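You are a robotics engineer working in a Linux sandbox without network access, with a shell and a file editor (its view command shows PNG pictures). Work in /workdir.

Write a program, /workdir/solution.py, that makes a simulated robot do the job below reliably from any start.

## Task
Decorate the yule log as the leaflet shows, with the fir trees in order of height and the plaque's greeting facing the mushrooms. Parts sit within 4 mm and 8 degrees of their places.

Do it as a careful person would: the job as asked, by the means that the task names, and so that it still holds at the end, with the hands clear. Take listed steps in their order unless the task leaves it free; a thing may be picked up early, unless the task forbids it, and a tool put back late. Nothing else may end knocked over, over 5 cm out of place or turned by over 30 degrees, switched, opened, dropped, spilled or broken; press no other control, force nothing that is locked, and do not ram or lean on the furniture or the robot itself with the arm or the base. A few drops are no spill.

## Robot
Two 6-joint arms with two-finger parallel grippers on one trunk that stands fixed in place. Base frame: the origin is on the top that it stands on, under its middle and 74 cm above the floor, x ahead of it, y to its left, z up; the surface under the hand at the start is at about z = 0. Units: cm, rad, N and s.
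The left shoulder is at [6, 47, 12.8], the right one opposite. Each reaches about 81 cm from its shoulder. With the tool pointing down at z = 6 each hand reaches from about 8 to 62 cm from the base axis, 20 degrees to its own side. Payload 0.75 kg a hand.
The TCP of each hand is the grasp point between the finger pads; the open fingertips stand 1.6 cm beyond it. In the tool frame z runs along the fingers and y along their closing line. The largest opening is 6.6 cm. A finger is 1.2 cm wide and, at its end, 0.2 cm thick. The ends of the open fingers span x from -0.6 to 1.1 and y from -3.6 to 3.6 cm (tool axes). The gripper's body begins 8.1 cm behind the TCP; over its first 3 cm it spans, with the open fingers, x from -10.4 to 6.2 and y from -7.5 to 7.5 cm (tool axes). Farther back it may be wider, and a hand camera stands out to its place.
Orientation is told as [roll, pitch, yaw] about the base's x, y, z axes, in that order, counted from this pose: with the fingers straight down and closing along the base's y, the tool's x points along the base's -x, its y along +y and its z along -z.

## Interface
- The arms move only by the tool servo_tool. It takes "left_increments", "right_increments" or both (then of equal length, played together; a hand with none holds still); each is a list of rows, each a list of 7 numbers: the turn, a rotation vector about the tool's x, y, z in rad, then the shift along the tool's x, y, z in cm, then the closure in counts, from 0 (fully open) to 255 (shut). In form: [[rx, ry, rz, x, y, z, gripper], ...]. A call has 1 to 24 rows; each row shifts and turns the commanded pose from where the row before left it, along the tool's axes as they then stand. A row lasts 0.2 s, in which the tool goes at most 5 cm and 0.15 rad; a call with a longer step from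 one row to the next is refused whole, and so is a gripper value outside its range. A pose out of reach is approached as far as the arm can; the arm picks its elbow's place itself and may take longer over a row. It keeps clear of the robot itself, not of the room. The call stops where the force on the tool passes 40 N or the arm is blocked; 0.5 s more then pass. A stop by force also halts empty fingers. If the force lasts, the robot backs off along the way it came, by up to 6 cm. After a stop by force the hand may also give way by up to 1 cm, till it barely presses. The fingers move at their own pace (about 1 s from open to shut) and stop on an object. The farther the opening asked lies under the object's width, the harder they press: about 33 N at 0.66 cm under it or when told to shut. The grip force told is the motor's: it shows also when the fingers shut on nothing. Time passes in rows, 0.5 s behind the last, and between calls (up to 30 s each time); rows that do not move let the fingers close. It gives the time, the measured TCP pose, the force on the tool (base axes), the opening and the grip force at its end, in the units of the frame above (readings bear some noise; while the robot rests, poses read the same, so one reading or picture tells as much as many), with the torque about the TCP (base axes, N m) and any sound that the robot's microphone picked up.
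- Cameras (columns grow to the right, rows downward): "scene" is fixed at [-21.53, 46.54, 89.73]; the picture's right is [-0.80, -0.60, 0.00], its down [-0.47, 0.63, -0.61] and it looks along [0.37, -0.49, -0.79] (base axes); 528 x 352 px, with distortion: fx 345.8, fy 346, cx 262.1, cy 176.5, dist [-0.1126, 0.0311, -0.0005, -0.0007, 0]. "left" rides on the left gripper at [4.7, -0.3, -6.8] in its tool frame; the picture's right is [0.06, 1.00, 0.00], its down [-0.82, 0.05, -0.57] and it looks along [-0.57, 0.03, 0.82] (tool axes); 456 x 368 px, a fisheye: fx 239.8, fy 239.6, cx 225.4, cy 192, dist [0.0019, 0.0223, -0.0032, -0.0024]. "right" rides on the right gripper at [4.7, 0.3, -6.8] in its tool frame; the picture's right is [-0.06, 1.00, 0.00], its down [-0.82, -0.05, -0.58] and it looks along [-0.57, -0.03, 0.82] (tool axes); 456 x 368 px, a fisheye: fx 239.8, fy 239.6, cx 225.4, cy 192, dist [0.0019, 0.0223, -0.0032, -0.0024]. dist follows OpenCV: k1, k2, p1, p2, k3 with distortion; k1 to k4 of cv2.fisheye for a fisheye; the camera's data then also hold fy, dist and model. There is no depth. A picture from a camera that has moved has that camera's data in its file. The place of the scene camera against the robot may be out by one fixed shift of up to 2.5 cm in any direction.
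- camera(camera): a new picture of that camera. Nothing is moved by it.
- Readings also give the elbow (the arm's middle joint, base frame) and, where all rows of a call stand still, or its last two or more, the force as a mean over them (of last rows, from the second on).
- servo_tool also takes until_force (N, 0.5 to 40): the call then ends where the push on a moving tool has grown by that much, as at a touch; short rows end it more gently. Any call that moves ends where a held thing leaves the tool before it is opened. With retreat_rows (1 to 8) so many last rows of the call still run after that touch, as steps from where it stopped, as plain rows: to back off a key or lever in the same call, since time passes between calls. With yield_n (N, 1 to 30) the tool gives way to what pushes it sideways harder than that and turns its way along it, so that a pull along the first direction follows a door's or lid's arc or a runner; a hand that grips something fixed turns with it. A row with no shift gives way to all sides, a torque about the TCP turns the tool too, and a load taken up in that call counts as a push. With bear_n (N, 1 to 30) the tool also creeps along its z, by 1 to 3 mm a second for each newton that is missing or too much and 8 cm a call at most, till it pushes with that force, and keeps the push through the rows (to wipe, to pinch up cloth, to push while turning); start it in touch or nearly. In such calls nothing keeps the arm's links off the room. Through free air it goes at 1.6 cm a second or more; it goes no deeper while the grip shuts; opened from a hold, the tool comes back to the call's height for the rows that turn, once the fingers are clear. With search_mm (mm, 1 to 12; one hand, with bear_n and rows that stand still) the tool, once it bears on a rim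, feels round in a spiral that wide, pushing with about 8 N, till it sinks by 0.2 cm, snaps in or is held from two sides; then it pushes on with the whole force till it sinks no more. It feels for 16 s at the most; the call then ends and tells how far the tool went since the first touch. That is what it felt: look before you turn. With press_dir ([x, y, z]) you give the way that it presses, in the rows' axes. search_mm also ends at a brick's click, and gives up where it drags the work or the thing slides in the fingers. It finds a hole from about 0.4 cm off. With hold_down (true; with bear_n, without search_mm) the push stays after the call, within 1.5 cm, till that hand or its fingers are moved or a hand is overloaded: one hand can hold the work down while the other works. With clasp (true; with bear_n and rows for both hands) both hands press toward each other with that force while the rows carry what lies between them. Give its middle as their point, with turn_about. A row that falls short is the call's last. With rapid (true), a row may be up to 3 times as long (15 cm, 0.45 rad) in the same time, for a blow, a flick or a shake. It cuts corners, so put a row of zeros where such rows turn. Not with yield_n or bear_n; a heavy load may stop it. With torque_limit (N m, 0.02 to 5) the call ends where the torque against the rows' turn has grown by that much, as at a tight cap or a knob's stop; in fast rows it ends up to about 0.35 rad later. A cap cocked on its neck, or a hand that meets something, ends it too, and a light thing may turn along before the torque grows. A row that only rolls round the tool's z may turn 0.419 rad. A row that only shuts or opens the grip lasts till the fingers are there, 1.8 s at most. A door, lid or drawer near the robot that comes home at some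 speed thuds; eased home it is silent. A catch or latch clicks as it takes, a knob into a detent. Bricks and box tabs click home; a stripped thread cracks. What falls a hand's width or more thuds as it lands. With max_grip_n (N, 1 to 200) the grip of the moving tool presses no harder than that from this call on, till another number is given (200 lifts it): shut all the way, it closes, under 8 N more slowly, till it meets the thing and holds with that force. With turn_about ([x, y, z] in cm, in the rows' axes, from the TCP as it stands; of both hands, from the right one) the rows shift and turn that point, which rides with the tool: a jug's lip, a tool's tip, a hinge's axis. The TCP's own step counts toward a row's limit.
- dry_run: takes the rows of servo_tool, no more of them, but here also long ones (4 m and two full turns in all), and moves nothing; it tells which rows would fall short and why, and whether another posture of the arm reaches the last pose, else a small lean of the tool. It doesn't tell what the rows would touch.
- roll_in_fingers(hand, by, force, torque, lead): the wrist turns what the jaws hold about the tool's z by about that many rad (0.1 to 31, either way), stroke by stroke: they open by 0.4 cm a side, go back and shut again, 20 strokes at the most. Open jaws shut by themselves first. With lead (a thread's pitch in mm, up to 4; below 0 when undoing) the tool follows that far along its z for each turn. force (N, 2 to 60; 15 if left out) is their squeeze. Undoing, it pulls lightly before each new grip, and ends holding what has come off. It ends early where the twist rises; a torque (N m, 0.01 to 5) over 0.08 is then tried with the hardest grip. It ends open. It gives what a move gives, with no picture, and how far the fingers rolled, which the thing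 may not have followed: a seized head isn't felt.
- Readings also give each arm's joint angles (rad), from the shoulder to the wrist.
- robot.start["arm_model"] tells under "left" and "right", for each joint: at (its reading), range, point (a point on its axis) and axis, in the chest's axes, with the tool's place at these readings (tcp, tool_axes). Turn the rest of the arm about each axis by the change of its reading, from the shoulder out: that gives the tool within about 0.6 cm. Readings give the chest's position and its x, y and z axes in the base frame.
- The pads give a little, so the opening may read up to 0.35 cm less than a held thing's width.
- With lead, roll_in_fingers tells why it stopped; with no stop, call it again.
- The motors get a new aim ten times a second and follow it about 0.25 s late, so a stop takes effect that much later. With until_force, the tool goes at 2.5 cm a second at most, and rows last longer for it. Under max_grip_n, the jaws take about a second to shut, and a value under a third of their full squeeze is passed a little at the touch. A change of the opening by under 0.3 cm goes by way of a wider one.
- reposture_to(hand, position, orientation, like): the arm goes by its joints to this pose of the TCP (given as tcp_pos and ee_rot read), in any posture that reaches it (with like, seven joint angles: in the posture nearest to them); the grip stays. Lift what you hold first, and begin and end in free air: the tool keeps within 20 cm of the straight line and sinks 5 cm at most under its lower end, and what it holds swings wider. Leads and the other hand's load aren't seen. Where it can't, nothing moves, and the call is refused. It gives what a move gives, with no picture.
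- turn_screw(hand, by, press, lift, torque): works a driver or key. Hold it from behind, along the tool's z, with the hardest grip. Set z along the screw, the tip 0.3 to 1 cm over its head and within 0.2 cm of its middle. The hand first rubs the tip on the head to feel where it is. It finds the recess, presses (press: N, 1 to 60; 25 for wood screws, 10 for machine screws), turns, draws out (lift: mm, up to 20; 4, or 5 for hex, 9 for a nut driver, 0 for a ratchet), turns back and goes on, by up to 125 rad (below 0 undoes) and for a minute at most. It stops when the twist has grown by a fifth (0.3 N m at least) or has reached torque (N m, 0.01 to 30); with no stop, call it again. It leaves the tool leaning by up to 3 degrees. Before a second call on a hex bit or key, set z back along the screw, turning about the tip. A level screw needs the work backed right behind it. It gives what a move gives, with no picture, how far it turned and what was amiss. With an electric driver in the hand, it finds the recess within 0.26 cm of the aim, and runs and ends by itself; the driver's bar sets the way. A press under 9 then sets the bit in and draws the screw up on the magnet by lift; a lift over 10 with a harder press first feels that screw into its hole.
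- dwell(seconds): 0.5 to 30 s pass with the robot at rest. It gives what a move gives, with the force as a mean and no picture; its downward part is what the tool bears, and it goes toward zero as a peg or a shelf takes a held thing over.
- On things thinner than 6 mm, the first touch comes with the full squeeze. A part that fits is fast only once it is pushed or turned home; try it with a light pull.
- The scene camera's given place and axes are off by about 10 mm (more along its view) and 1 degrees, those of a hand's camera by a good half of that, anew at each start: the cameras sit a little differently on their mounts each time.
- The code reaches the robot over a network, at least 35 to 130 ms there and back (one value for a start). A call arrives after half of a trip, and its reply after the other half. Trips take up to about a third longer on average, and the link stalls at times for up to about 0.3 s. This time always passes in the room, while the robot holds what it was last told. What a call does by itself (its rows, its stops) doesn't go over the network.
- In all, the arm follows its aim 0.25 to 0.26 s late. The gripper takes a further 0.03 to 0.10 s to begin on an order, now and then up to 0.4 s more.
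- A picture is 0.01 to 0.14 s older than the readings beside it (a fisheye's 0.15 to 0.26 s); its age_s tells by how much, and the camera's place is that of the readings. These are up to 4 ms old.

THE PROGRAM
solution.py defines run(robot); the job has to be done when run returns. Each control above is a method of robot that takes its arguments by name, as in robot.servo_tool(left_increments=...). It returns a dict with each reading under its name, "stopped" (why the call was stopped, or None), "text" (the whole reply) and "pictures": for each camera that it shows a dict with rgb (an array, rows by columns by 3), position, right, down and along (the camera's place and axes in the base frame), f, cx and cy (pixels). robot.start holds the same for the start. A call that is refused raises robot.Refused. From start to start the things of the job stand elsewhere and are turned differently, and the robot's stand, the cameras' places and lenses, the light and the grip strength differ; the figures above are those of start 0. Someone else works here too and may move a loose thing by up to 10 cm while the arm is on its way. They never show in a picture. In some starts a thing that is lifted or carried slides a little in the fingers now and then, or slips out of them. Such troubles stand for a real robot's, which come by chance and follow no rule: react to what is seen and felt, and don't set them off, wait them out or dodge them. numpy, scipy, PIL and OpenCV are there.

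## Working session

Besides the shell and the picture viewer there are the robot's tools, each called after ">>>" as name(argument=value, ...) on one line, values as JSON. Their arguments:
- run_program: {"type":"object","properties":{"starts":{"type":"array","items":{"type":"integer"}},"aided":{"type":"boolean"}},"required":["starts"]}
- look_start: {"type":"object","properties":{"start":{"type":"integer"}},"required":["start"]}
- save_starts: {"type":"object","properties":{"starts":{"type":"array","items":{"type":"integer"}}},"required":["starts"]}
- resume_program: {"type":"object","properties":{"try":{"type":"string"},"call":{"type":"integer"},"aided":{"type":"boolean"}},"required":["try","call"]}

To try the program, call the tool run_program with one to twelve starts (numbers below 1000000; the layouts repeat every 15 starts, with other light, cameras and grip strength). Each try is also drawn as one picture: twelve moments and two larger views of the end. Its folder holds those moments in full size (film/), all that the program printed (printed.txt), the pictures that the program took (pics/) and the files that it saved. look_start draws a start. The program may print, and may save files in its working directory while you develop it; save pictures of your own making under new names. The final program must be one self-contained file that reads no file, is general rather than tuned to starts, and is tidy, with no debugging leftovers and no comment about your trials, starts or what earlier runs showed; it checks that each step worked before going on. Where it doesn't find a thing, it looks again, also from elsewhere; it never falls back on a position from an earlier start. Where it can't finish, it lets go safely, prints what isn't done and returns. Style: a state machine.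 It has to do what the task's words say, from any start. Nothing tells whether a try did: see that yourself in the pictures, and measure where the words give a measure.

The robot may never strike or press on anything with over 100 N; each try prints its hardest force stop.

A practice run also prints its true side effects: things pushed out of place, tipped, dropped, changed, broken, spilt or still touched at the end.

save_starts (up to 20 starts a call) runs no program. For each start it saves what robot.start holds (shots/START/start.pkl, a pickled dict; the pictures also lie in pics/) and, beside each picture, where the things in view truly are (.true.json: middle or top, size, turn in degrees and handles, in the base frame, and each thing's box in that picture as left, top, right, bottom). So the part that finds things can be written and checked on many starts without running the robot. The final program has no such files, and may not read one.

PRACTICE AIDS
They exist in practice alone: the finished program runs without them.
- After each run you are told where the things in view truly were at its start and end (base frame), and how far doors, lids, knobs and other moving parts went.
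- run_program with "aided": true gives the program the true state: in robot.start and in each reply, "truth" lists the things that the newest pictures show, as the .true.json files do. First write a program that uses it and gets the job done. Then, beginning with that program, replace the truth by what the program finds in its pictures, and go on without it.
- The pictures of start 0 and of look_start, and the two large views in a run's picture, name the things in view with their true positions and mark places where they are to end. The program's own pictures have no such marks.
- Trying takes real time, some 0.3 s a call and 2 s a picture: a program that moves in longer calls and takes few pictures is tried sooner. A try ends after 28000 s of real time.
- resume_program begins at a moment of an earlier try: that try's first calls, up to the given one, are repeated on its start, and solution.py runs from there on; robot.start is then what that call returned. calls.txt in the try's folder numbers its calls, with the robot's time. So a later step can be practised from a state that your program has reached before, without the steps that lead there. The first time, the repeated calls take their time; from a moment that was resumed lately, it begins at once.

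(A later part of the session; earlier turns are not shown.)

```bash
cd /workdir && ls && ls src dev runs && cat src/10_geometry.py src/15_shapes.py
```

```text
build.sh
dev
mont.py
pics
runs
shots
solution.py
src
start0
view
dev:
F.pkl
O.pkl
V.pkl
V2.pkl
all.pkl
an1.py
an2.py
an3.py
ba.py
ba2.py
base0.py
cal.pkl
col.pkl
exp4.py
exp5.py
exp6.py
exp7.py
exp8.py
fing.py
g1.py
geo.py
kin.py
lib.py
p1.py
p2.py
p3.py
p4.py
p5.py
p6.py
self.pkl
show.py
sol.py
t1.py
t10.py
t11.py
t2.py
t3.py
t4.py
t5.py
t6.py
t7.py
t8.py
t9.py
trace.py
views.py
wire.py

runs:
002_start3
003_start0
004_start7
005_start5
005_start7
006_start7
007_start0
007_start1
007_start10
007_start11
007_start2
007_start3
007_start4
007_start5
007_start6
007_start7
007_start8
007_start9
008_start7
009_start7
010_start7
011_start7
012_start5
012_start7

src:
10_geometry.py
15_shapes.py
20_arm.py
28_colour.py
30_vision.py
35_finding.py
40_planning.py
50_job.py
"""Decorates the yule log: end plates, fir trees, plaque, mushroom stems, mushroom caps.

Lengths are in cm and angles in rad unless a name says degrees. A pose is a 4 x 4 matrix.
"""
import itertools
import time

import cv2
import numpy as np
from scipy.optimize import least_squares
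from scipy.sparse.csgraph import dijkstra
from scipy.spatial import ConvexHull
from scipy.spatial.transform import Rotation


class Trouble(Exception):
    """A step did not work; the state machine decides what follows."""


# ---------------------------------------------------------------- poses

TOOL_DOWN = np.diag([-1.0, 1.0, -1.0, 1.0])
UP = np.array([0.0, 0.0, 1.0])


def pose(shift=(0, 0, 0), turn=(0, 0, 0)):
    T = np.eye(4)
    T[:3, :3] = cv2.Rodrigues(np.array(turn, float))[0]
    T[:3, 3] = shift
    return T


def flat_pose(x, y, yaw=0.0, z=0.0):
    return pose((x, y, z), (0, 0, yaw))


def from_twist(v):
    return pose(v[:3], v[3:6])


def to_twist(T):
    return np.r_[T[:3, 3], Rotation.from_matrix(T[:3, :3]).as_rotvec()]


def inverse(T):
    out = np.eye(4)
    out[:3, :3] = T[:3, :3].T
    out[:3, 3] = -T[:3, :3].T @ T[:3, 3]
    return out


def apply(T, points):
    return np.asarray(points, float) @ T[:3, :3].T + T[:3, 3]


def shifted(T, by):
    out = T.copy()
    out[:3, 3] += by
    return out


def yaw_of(T):
    return np.arctan2(T[1, 0], T[0, 0])


def lean_of(T):
    return np.arccos(np.clip(T[2, 2], -1, 1))


def wrap(angle):
    return (angle + np.pi) % (2 * np.pi) - np.pi


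def unit(v):
    v = np.asarray(v, float)
    return v / (np.linalg.norm(v, axis=-1, keepdims=True) + 1e-12)


def tool_pose(point, heading_deg, tilt_deg=0.0):
    """Fingers down and leaning by tilt towards the heading, the way that the camera looks."""
    heading, tilt = np.radians([heading_deg, tilt_deg])
    return pose(point, (0, 0, heading)) @ pose(turn=(0, -tilt, 0)) @ TOOL_DOWN


# ---------------------------------------------------------------- shapes

class Solid:
    """A convex piece of a thing. Its colour names the layer of a picture in which its outline shows."""

    def __init__(self, corners, colour=None):
        self.corners, self.colour = np.array(corners, float), colour
        hull = ConvexHull(self.corners)
        self.planes = np.unique(hull.equations.round(5), axis=0)
        self.middle = (self.corners.min(axis=0) + self.corners.max(axis=0)) / 2
        self.radius = np.linalg.norm(self.corners - self.middle, axis=1).max()
        edges = [(*np.delete(hull.simplices[face], k), face, other)
                 for face, row in enumerate(hull.neighbors) for k, other in enumerate(row)
                 if face < other and hull.equations[face, :3] @ hull.equations[other, :3] < 0.99999]
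        edges = np.array(edges)
        self.ends, self.sides = edges[:, :2], hull.equations[edges[:, 2:]]
        self.triangles = self.corners[hull.simplices]

    def distance(self, points):
        return (points @ self.planes[:, :3].T + self.planes[:, 3]).max(axis=-1)

    def depth(self, eye, rays):
        """How far along each unit ray the solid is met; infinite where it is missed."""
        out = np.full(len(rays), np.inf)
        near = np.linalg.norm(np.cross(rays, self.middle - eye), axis=1) < self.radius
        if near.any():
            slope = rays[near] @ self.planes[:, :3].T + 1e-12
            reach = -(self.planes[:, :3] @ eye + self.planes[:, 3]) / slope
            enter = np.where(slope < 0, reach, 0).max(axis=1)
            leave = np.where(slope > 0, reach, np.inf).min(axis=1)
            out[near] = np.where(enter < leave, enter, np.inf)
        return out

    def outline(self, eye, spacing):
        """Points on the outline seen from the eye, that angle apart, with tangents and outward directions."""
        facing = self.sides[..., :3] @ eye + self.sides[..., 3] > 0
        chosen = np.flatnonzero(facing[:, 0] != facing[:, 1])
        a, b = self.corners[self.ends[chosen, 0]], self.corners[self.ends[chosen, 1]]
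        spans = np.linalg.norm(unit(a - eye) - unit(b - eye), axis=1) + 1e-9
        marks = np.arange(spacing / 2, spans.sum(), spacing)
        k = np.searchsorted(np.cumsum(spans), marks)
        share = ((np.cumsum(spans)[k] - marks) / spans[k])[:, None]
        weight = share * np.linalg.norm(a[k] - eye, axis=1, keepdims=True)
        share = weight / (weight + (1 - share) * np.linalg.norm(b[k] - eye, axis=1, keepdims=True))
        points = a[k] + share * (b[k] - a[k])
        return points, unit(b[k] - a[k]), points - self.middle


def box(x, y, z, colour=None):
    """Each of x, y and z is a (low, high) pair, or a half width."""
    return Solid(list(itertools.product(*[v if np.ndim(v) else (-v, v) for v in (x, y, z)])), colour)


def lathe(profile, colour=None, at=(0, 0), sides=32):
    """A round solid from (radius, height) pairs."""
    turn = np.arange(sides) * 2 * np.pi / sides
    return Solid([(at[0] + r * np.cos(a), at[1] + r * np.sin(a), z) for r, z in profile for a in turn], colour)


def line_marks(a, b, count, outward, colour):
    a, b = np.array(a, float), np.array(b, float)
    return [(a + (b - a) * (k + 0.5) / count, unit(b - a), outward, colour) for k in range(count)]


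def circle_marks(centre, radius, count, sign, colour):
    turn = np.arange(count) * 2 * np.pi / count
    ways = np.c_[np.cos(turn), np.sin(turn), 0 * turn]
    return [(centre + radius * way, np.cross(UP, way), sign * way, colour) for way in ways]


class Shape:
    """Solids as they look, marks (edges drawn on them) and the bulk that a hand keeps clear of."""

    def __init__(self, kind, solids, marks=(), bulk=None):
        self.kind, self.solids = kind, solids
        self.marks = [np.array(column) for column in zip(*marks)]
        self.bulk = solids if bulk is None else bulk
        corners = np.vstack([solid.corners for solid in solids])
        self.height = corners[:, 2].max()
        self.radius = np.abs(corners[:, 0]).max()
        self.colour = solids[0].colour
        self.centre = (corners.min(axis=0) + corners.max(axis=0)) / 2
        self.extent = np.linalg.norm(corners - self.centre, axis=1).max()

    def skin(self, spacing):
        """Points all over the bulk, about that far apart."""
        points = [solid.corners for solid in self.bulk]
        for triangle in np.concatenate([solid.triangles for solid in self.bulk]):
            count = int(2 * np.linalg.norm(np.ptp(triangle, axis=0)) / spacing) + 1
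            shares = [(i, j, count - i - j) for i in range(count + 1) for j in range(count + 1 - i)]
            points.append(np.array(shares) @ triangle / count)
        points = np.vstack(points)
        return points[np.unique(np.round(points / spacing), axis=0, return_index=True)[1]]


class Thing:
    def __init__(self, shape, at=None):
        self.shape, self.pose = shape, np.eye(4) if at is None else at

    @property
    def middle(self):
        return apply(self.pose, [0, 0, self.shape.height / 2])

    def distance(self, points):
        local = apply(inverse(self.pose), points)
        return np.min([solid.distance(local) for solid in self.shape.bulk], axis=0)


# The log's frame lies under the middle of its board, with the mushrooms' rings towards -x.
BOARD_TOP, LOG_TOP, LOG_X, LOG_END = 0.6, 7.58, 2.55, 12.5
HOLES_Y, SLOT_Y, GROOVE_Y = (9.34, 4.22, -0.3), -7.24, 12.9
RINGS_X, RINGS_Y, RING_TOP = -5.06, (8.53, 2.53, -8.55), 1.3


def log_shape():
    bend = np.linspace(0, np.pi / 2, 9)
    section = [(side * (1.0 + 3 * np.cos(a)), LOG_TOP - 3 + 3 * np.sin(a)) for side in (-1, 1) for a in bend]
    section += [(-4.0, BOARD_TOP), (4.0, BOARD_TOP)]
    solids = [box(8, 16, (0.15, BOARD_TOP), "gold"),
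              Solid([(LOG_X + x, y, z) for x, z in section for y in (-LOG_END, LOG_END)], "not gold")]
    marks = []
    for side in (-1, 1):
        solids.append(box((LOG_X - 4.66, LOG_X + 4.66), sorted((side * 13.3, side * 13.95)), (BOARD_TOP, 2.0), "not gold"))
        solids += [box(sorted((LOG_X + way * 4.15, LOG_X + way * 4.66)), sorted((side * 12.2, side * 13.3)),
                       (BOARD_TOP, 1.8)) for way in (-1, 1)]
        for x, way in ((0.68, side), (0.38, -side)):
            marks += line_marks((LOG_X + side * x, SLOT_Y - 3, LOG_TOP), (LOG_X + side * x, SLOT_Y + 3, LOG_TOP),
                                10, (way, 0, 0), "white")
        marks += [mark for way in (-1, 1) for mark in 2 * line_marks(
            (LOG_X + way * 0.4, SLOT_Y + side * 3.185, LOG_TOP), (LOG_X + way * 0.66, SLOT_Y + side * 3.185, LOG_TOP),
            1, (0, side, 0), "white")]
    for y in HOLES_Y:
        marks += circle_marks((LOG_X, y, LOG_TOP), 0.84, 20, 1, "white")
        marks += circle_marks((LOG_X, y, LOG_TOP), 0.45, 10, -1, "white")
    solids += [lathe([(1.52, BOARD_TOP), (1.52, RING_TOP)], "not gold", (RINGS_X, y)) for y in RINGS_Y]
    return Shape("log", solids, marks)


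def tree_shape(tiers):
    radii = 0.42 + 0.327 * np.arange(tiers)[::-1]
    levels = np.r_[PEG, 3.5 + 0.935 * np.arange(tiers)]
    solids = [lathe([(r, low), (r, high)], "green") for r, low, high in zip(radii, levels, levels[1:])]
    solids.append(lathe([(0.35, 0), (0.35, PEG)], sides=16))
    return Shape("tree", solids, bulk=[lathe([(radii[0], PEG), (radii[0], levels[1]), (0.42, levels[-1])], sides=12),
                                       solids[-1]])


PEG = 2.4
LOG = log_shape()
PLATE = Shape("plate", [box(4.0, 0.3, (0, 8.0), "brown")])
PLAQUE = Shape("plaque", [box(3.05, 0.25, (0, 4.2), "ivory")])
TREES = [tree_shape(tiers) for tiers in (6, 5, 4)]
STEM = Shape("stem", [lathe([(0.96, 0), (1.04, 0.15), (1.04, 1.62), (0.52, 2.5)], "cream"),
                      lathe([(0.52, 2.5), (0.52, 3.03), (0.39, 3.3)], "cream", sides=16)])
CAP = Shape("cap", [lathe([(1.7, 0), (1.7, 0.82), (1.41, 1.41), (0.8, 1.8)], "red")])
RACK_PITCH, RACK_FLOOR, BLOCK_PITCH = 5.5, 0.6, 6.6
RACK = Shape("rack", [box(4.5, 8.0, (0, RACK_FLOOR), "pale")]
             + [box(4.5, (k * RACK_PITCH - 0.9, k * RACK_PITCH + 0.9), (RACK_FLOOR, 1.8), "pale") for k in (-1, 0, 1)])
BLOCK = Shape("block", [box(3.0, 9.5, (0, 3.0), "wood")])
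LEAFLET = Shape("leaflet", [Solid([(x + back, y, z) for x, z in ((0, 0), (13.3, 29)) for back in (0, 0.5) for y in (-21, 21)]),
                            box((0, 13.6), 21, (0, 0.4))],
                line_marks((0, -20.5, 0), (0, 20.5, 0), 40, (-1, 0, 0), "pale")
                + [mark for side in (-1, 1) for a, b in (((0.2, 0.4), (3.7, 8)), ((0.5, 0.2), (13, 0.2)))
                   for mark in line_marks((a[0], 21 * side, a[1]), (b[0], 21 * side, b[1]), 14, (0, side, 0), "pale")])

# A finger in the tool's frame, y counted outward from its pad: the wedge, then the root.
FINGER_TIP = np.array([0.32, 0.0, 1.6])
FINGER_WAIST = [(1.8, 0, -3), (1.8, 2.35, -3), (-2.0, 0.3, -3), (-2.0, 2.5, -3)]
FINGER_PIECES = [FINGER_WAIST + list(itertools.product((-0.18, 0.82), (0, 0.2), (1.62,))),
                 FINGER_WAIST + [(2.7, 0, -4), (2.7, 2.9, -4), (-3.0, 0.4, -4.5), (-3.0, 2.9, -4.5),
                                 (2.2, 0, -6.3), (2.2, 3, -6.3), (-2.6, 0.4, -7), (-2.6, 3, -7)]]
FINGERS = {side: Shape("finger", [Solid(np.multiply(piece, (1, side, 1))) for piece in FINGER_PIECES])
           for side in (-1, 1)}
PALM = Shape("palm", [box((-3.0, 2.6), 7.8, (-9.6, -6.9)), box(3.7, 3.5, (-13.5, -8.3)),
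                      lathe([(4.3, -22.5), (4.3, -13)], sides=12), box((-11.9, -3.5), 2.6, (-13.6, -9)),
                      box((2.5, 6.3), 1.2, (-8.9, -6.7))])


def fingers_of(tool, gap):
    return [Thing(shape, tool @ pose((0, side * gap / 2, 0))) for side, shape in FINGERS.items()]


def finger_edges(gap):
    """The sharp edges of the open fingers, by which a camera's place on the hand is found."""
    marks = []
    for side in (-1, 1):
        def at(x, y, z):
            return x, side * (gap / 2 + y), z
        marks += line_marks(at(0.833, 0.237, 1.414), at(1.430, 1.569, -1.591), 16, (1, side, 0), "dark")
        marks += line_marks(at(-0.280, 0.017, 1.295), at(-2.388, 0.605, -4.512), 24, (0, -side, 0), "dark")
        marks += line_marks(at(0.666, 0.013, 1.605), at(-0.034, 0.013, 1.601), 6, (0, -side, 0), "dark")
    return Shape("finger edges", [box(0.01, 0.01, 0.01)], marks)
```

```bash
cd /workdir && cat src/20_arm.py src/28_colour.py
```

```text
# ---------------------------------------------------------------- the arms

JOINTS = [0, 1, 3, 4, 5, 6]
FULL_GAP = 6.6
ROW_SHIFT, ROW_TURN, ROWS_PER_CALL = 4.0, 0.13, 24
JOINT_STEP = 0.6e-3


class Chain:
    """Kinematics of one arm, with its calibration: six joint offsets and three sags."""

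    def __init__(self, start, name):
        model = start["arm_model"][name]
        chest = np.array(start["chest position"])
        self.home = np.array(model["at"])[JOINTS]
        self.limits = np.array(model["range"])[JOINTS]
        self.points = np.array(model["point"])[JOINTS] + chest
        self.axes = unit(np.array(model["axis"])[JOINTS])
        self.tool = pose(chest + model["tcp"], Rotation.from_matrix(np.transpose(model["tool_axes"])).as_rotvec())
        self.calibration = np.zeros(9)

    def frames(self, q):
        """The tool's pose, and each joint's axis and point, at the joint angles q."""
        T, link = np.eye(4), np.eye(4)
        axes, points = np.empty((6, 3)), np.empty((6, 3))
        for i in range(6):
            axes[i] = T[:3, :3] @ self.axes[i]
            points[i] = T[:3, :3] @ self.points[i] + T[:3, 3]
            link[:3, :3] = cv2.Rodrigues(self.axes[i] * (q[i] - self.home[i]))[0]
            link[:3, 3] = self.points[i] - link[:3, :3] @ self.points[i]
            T = T @ link
        return T @ self.tool, axes, points

    def read_pose(self, q):
        return self.frames(q)[0]

    def errors(self, q, calibration=None):
        """How far the joints truly stand from their readings q."""
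        calibration = self.calibration if calibration is None else calibration
        T, axes, points = self.frames(q)
        masses = ((0.8, points[2]), (0.6, points[4]), (1.0, T[:3, 3] - 12 * T[:3, 2]))
        out = calibration[:6].copy()
        for k, joint in enumerate((1, 2, 4)):
            lever = sum(mass * (at - points[joint]) for mass, at in masses[k:])
            out[joint] -= calibration[6 + k] * (axes[joint, 0] * lever[1] - axes[joint, 1] * lever[0]) / 100
        return out

    def true_pose(self, q, calibration=None):
        return self.read_pose(q + self.errors(q, calibration))

    def solve(self, goal, q):
        """Joint angles near q that read as the goal, or None."""
        q = np.array(q, float)
        weight = np.array([1, 1, 1, 20, 20, 20.0])
        for _ in range(40):
            T, axes, points = self.frames(q)
            miss = weight * np.r_[goal[:3, 3] - T[:3, 3], cv2.Rodrigues(goal[:3, :3] @ T[:3, :3].T)[0].ravel()]
            if np.abs(miss).max() < 1e-3:
                return q
            J = np.vstack([np.cross(axes, T[:3, 3] - points).T, axes.T]) * weight[:, None]
            step = np.linalg.solve(J.T @ J + 0.05 * np.eye(6), J.T @ miss)
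            q += step * min(1.0, 0.4 / np.abs(step).max())
        return None

    def solve_true(self, goal, q):
        """Joint readings near q at which the tool truly is at the goal, or None."""
        true = self.solve(goal, q)
        return None if true is None else true - self.errors(true - self.calibration[:6])

    def posture(self, goal):
        """Joint readings for the goal with the elbow up and the wrist bent down, or None."""
        wrist = goal[:3, 3] - 20 * goal[:3, 2] - self.points[1]
        if np.linalg.norm(wrist) > 60:
            return None
        home = self.points[4] - self.points[1]
        waist = self.home[0] + self.axes[0, 2] * wrap(np.arctan2(wrist[1], wrist[0]) - np.arctan2(home[1], home[0]))
        q = np.array([waist, 0.0, 1.7, 0.0, 1.3, 0.0])
        T, axes, _ = self.frames(q)
        q[5] = np.arctan2(np.cross(T[:3, 1], goal[:3, 1]) @ axes[5], T[:3, 1] @ goal[:3, 1])
        q = self.solve_true(goal, q)
        if q is None:
            return None
        q[5] = wrap(q[5])
        return q if self.allows(q) and q[4] > 0.3 else None

    def allows(self, q, margin=0.06):
        return bool(np.all(q > self.limits[:, 0] + margin) and np.all(q < self.limits[:, 1] - margin) and q[2] > 0.38)


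class Friction:
    """By how much each joint's aim must lead it: a bias, and a lag in the way that it moves. A Kalman filter."""

    LAG = np.array([2.2, 17.0, 4.5, 2.5, 2.5, 2.5]) * 1e-3
    SPREAD = np.array([(1.5, 6, 4, 2, 3, 2), (0.7, 4, 1.5, 1, 1, 1)]).T * 1e-3
    DRIFT = np.array([(0.5, 4, 3, 2, 2, 1), (0.2, 2, 1, 0.3, 0.3, 0.3)]).T * 1e-3
    NOISE = np.array([0.8, 2.0, 1.4, 1.2, 1.2, 1.2]) * 1e-3

    def __init__(self):
        self.state = np.c_[np.zeros(6), self.LAG]
        self.doubt = np.square(self.SPREAD)[:, None] * np.eye(2)

    def lead(self, way):
        return self.state[:, 0] + way * self.state[:, 1]

    def learn(self, way, lead, travel):
        self.doubt += travel * np.square(self.DRIFT)[:, None] * np.eye(2)
        surprise = np.clip(lead - self.lead(way), -self.LAG - 4e-3, self.LAG + 4e-3)
        for joint in np.flatnonzero(way):
            shows = np.array([1, way[joint]])
            gain = self.doubt[joint] @ shows / (shows @ self.doubt[joint] @ shows + self.NOISE[joint] ** 2)
            self.state[joint] += gain * surprise[joint]
            self.doubt[joint] -= np.outer(gain, shows @ self.doubt[joint])
        self.state[:, 1] = np.clip(self.state[:, 1], 0.2 * self.LAG, 2.5 * self.LAG)


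class Arm:
    """Moves one arm to true poses, making up for the friction and softness of its joints."""

    def __init__(self, robot, name):
        self.robot, self.name = robot, name
        self.chain, self.friction = Chain(robot.start, name), Friction()
        self.q = self.chain.home.copy()
        self.take(robot.start)
        self.aim = self.q.copy()
        self.closure = 0

    def take(self, reply):
        read = pose(reply[self.name + "_tcp_pos"], Rotation.from_euler("xyz", reply[self.name + "_ee_rot"]).as_rotvec())
        angles = np.array(reply[self.name + "_joint angles"])[JOINTS]
        q = self.chain.solve(read @ TOOL_DOWN, angles)
        self.q = angles if q is None else q
        self.gap = reply[self.name + "_finger_gap"]

    @property
    def pose(self):
        return self.chain.true_pose(self.q)

    def line(self, goal, end=None, start=None, step=ROW_SHIFT):
        """Joint readings along a straight line to the goal; end is its posture where that is far off."""
        q = self.q if start is None else start
        end = self.chain.solve_true(goal, q) if end is None else end
        if end is None or not self.chain.allows(end, 0.02):
            return None
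        first, origin = q, self.chain.true_pose(q)[:3, 3]
        count = int(np.ceil(max(np.linalg.norm(goal[:3, 3] - origin) / step, np.abs(end - q).max() / 0.2, 1)))
        path = []
        for share in np.arange(1, count) / count:
            T = self.chain.true_pose(first + share * (end - first))
            T[:3, 3] = origin + share * (goal[:3, 3] - origin)
            q = self.chain.solve_true(T, first + share * (end - first))
            if q is None or not self.chain.allows(q, 0.02):
                return None
            path.append(q)
        return path + [end]

    def rows(self, aims):
        """Rows of servo_tool that lead from the present aim through the given ones."""
        rows, last = [], self.aim
        for aim in aims:
            for pieces in range(1, 40):
                poses = [self.chain.read_pose(last + (aim - last) * k / pieces) for k in range(pieces + 1)]
                steps = np.array([to_twist(inverse(a) @ b) for a, b in zip(poses, poses[1:])])
                if (np.linalg.norm(steps[:, :3], axis=1).max() < 4.9
                        and np.linalg.norm(steps[:, 3:], axis=1).max() < ROW_TURN):
                    break
            rows += [[*map(float, s[3:]), *map(float, s[:3]), self.closure] for s in steps]
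            last = aim
        return rows

    def send(self, aims, **options):
        rows = self.rows(aims)
        for k in range(0, len(rows), ROWS_PER_CALL):
            reply = self.robot.servo_tool(**{self.name + "_increments": rows[k:k + ROWS_PER_CALL]}, **options)
            self.take(reply)
            if reply["stopped"]:
                self.aim = self.q.copy()
                raise Trouble(f"the {self.name} arm was stopped: {reply['stopped']}")
        self.aim = aims[-1]

    def follow(self, path, free=True):
        """Goes through the joint readings of a path. In free air the joints' friction is learnt from it.

        The aims first take up the friction, and let go of it at the end, so that the arm does not creep on.
        """
        ways, way, last, start = [], np.zeros(6), self.q, self.q
        for q in path:
            moves = np.abs(q - last) > JOINT_STEP
            way, last = np.where(moves, np.sign(q - last), way), np.where(moves, q, last)
            ways.append(way)
        aims = [q + self.friction.lead(way) for q, way in zip(path, ways)]
        self.send([start + self.friction.lead(0.7 * ways[0]), *aims, aims[-1], aims[-1], aims[-1],
                   path[-1] + self.friction.lead(0)])
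        if not free:
            return
        if np.linalg.norm(self.chain.read_pose(path[-1])[:3, 3] - self.chain.read_pose(self.q)[:3, 3]) > 2.2:
            self.aim = self.q.copy()
            raise Trouble(f"the {self.name} arm fell short")
        self.friction.learn(way, aims[-1] - self.q, np.abs(self.q - start).max())

    def go(self, goal, step=ROW_SHIFT, free=True):
        path = self.line(goal, step=step)
        if path is None:
            raise Trouble(f"the {self.name} arm cannot reach its goal")
        self.follow(path, free)

    def settle(self, goal, within=0.12, tries=4):
        """Goes to the goal and corrects until the readings are that near to it."""
        for _ in range(tries):
            miss = to_twist(inverse(goal) @ self.pose)
            if np.linalg.norm(miss[:3]) < within and np.linalg.norm(miss[3:]) < 0.012 + within / 20:
                return
            self.go(goal, step=2.0)

    def set_gap(self, gap, **options):
        self.closure = int(round(255 * np.clip(1 - gap / FULL_GAP, 0, 1)))
        self.send([self.aim], **options)


# ---------------------------------------------------------------- colours

TABLE_GREY = 100.0


def ramp(values, low, high):
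    return np.clip((values - low) / (high - low), 0, 1)


def colour_layer(rgb, colour):
    """For each pixel of a balanced picture, from 0 to 1, how much it has that colour."""
    red, green, blue = np.log(rgb + 8).transpose(2, 0, 1)
    warm, yellow, light = red - green, green - blue, rgb.mean(axis=2) / TABLE_GREY
    if colour in ("gold", "not gold"):
        gold = (ramp(yellow + 0.3 * ramp(light, 1.4, 1.9), 0.25, 0.5) * ramp(yellow, 0.04, 0.1)
                * ramp(rgb[..., 1] / TABLE_GREY, 0.45, 0.8))
        return gold if colour == "gold" else 1 - gold
    return {
        "dark": lambda: ramp(rgb.max(axis=2) / TABLE_GREY, 0.8, 0.45),
        "white": lambda: ramp(rgb[..., 1] / TABLE_GREY, 0.4, 1.6),
        "green": lambda: ramp(-warm, 0.08, 0.35),
        "red": lambda: ramp(warm - 0.5 * yellow, 0.15, 0.55) * ramp(rgb[..., 0] / TABLE_GREY, 0.2, 0.45),
        "pale": lambda: ramp(yellow, 0.03, 0.07) * ramp(yellow, 0.45, 0.3) * ramp(warm, 0.24, 0.16) * ramp(light, 0.5, 0.8),
        "cream": lambda: ramp(yellow, 0.04, 0.11) * ramp(yellow, 0.45, 0.3) * ramp(warm, 0.24, 0.16) * ramp(light, 0.4, 0.7),
        "ivory": lambda: ramp(yellow, 0.12, 0.2) * ramp(yellow, 0.5, 0.35) * ramp(warm, 0.26, 0.18) * ramp(light, 0.45, 0.75),
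        "brown": lambda: ramp(warm, 0.12, 0.26) * ramp(yellow - warm, 0.5, 0.3) * ramp(warm - yellow, 0.5, 0.3),
        "wood": lambda: ramp(warm, 0.1, 0.2) * ramp(warm, 0.45, 0.33) * ramp(yellow, 0.2, 0.32) * ramp(yellow, 0.7, 0.55),
    }[colour]()
```

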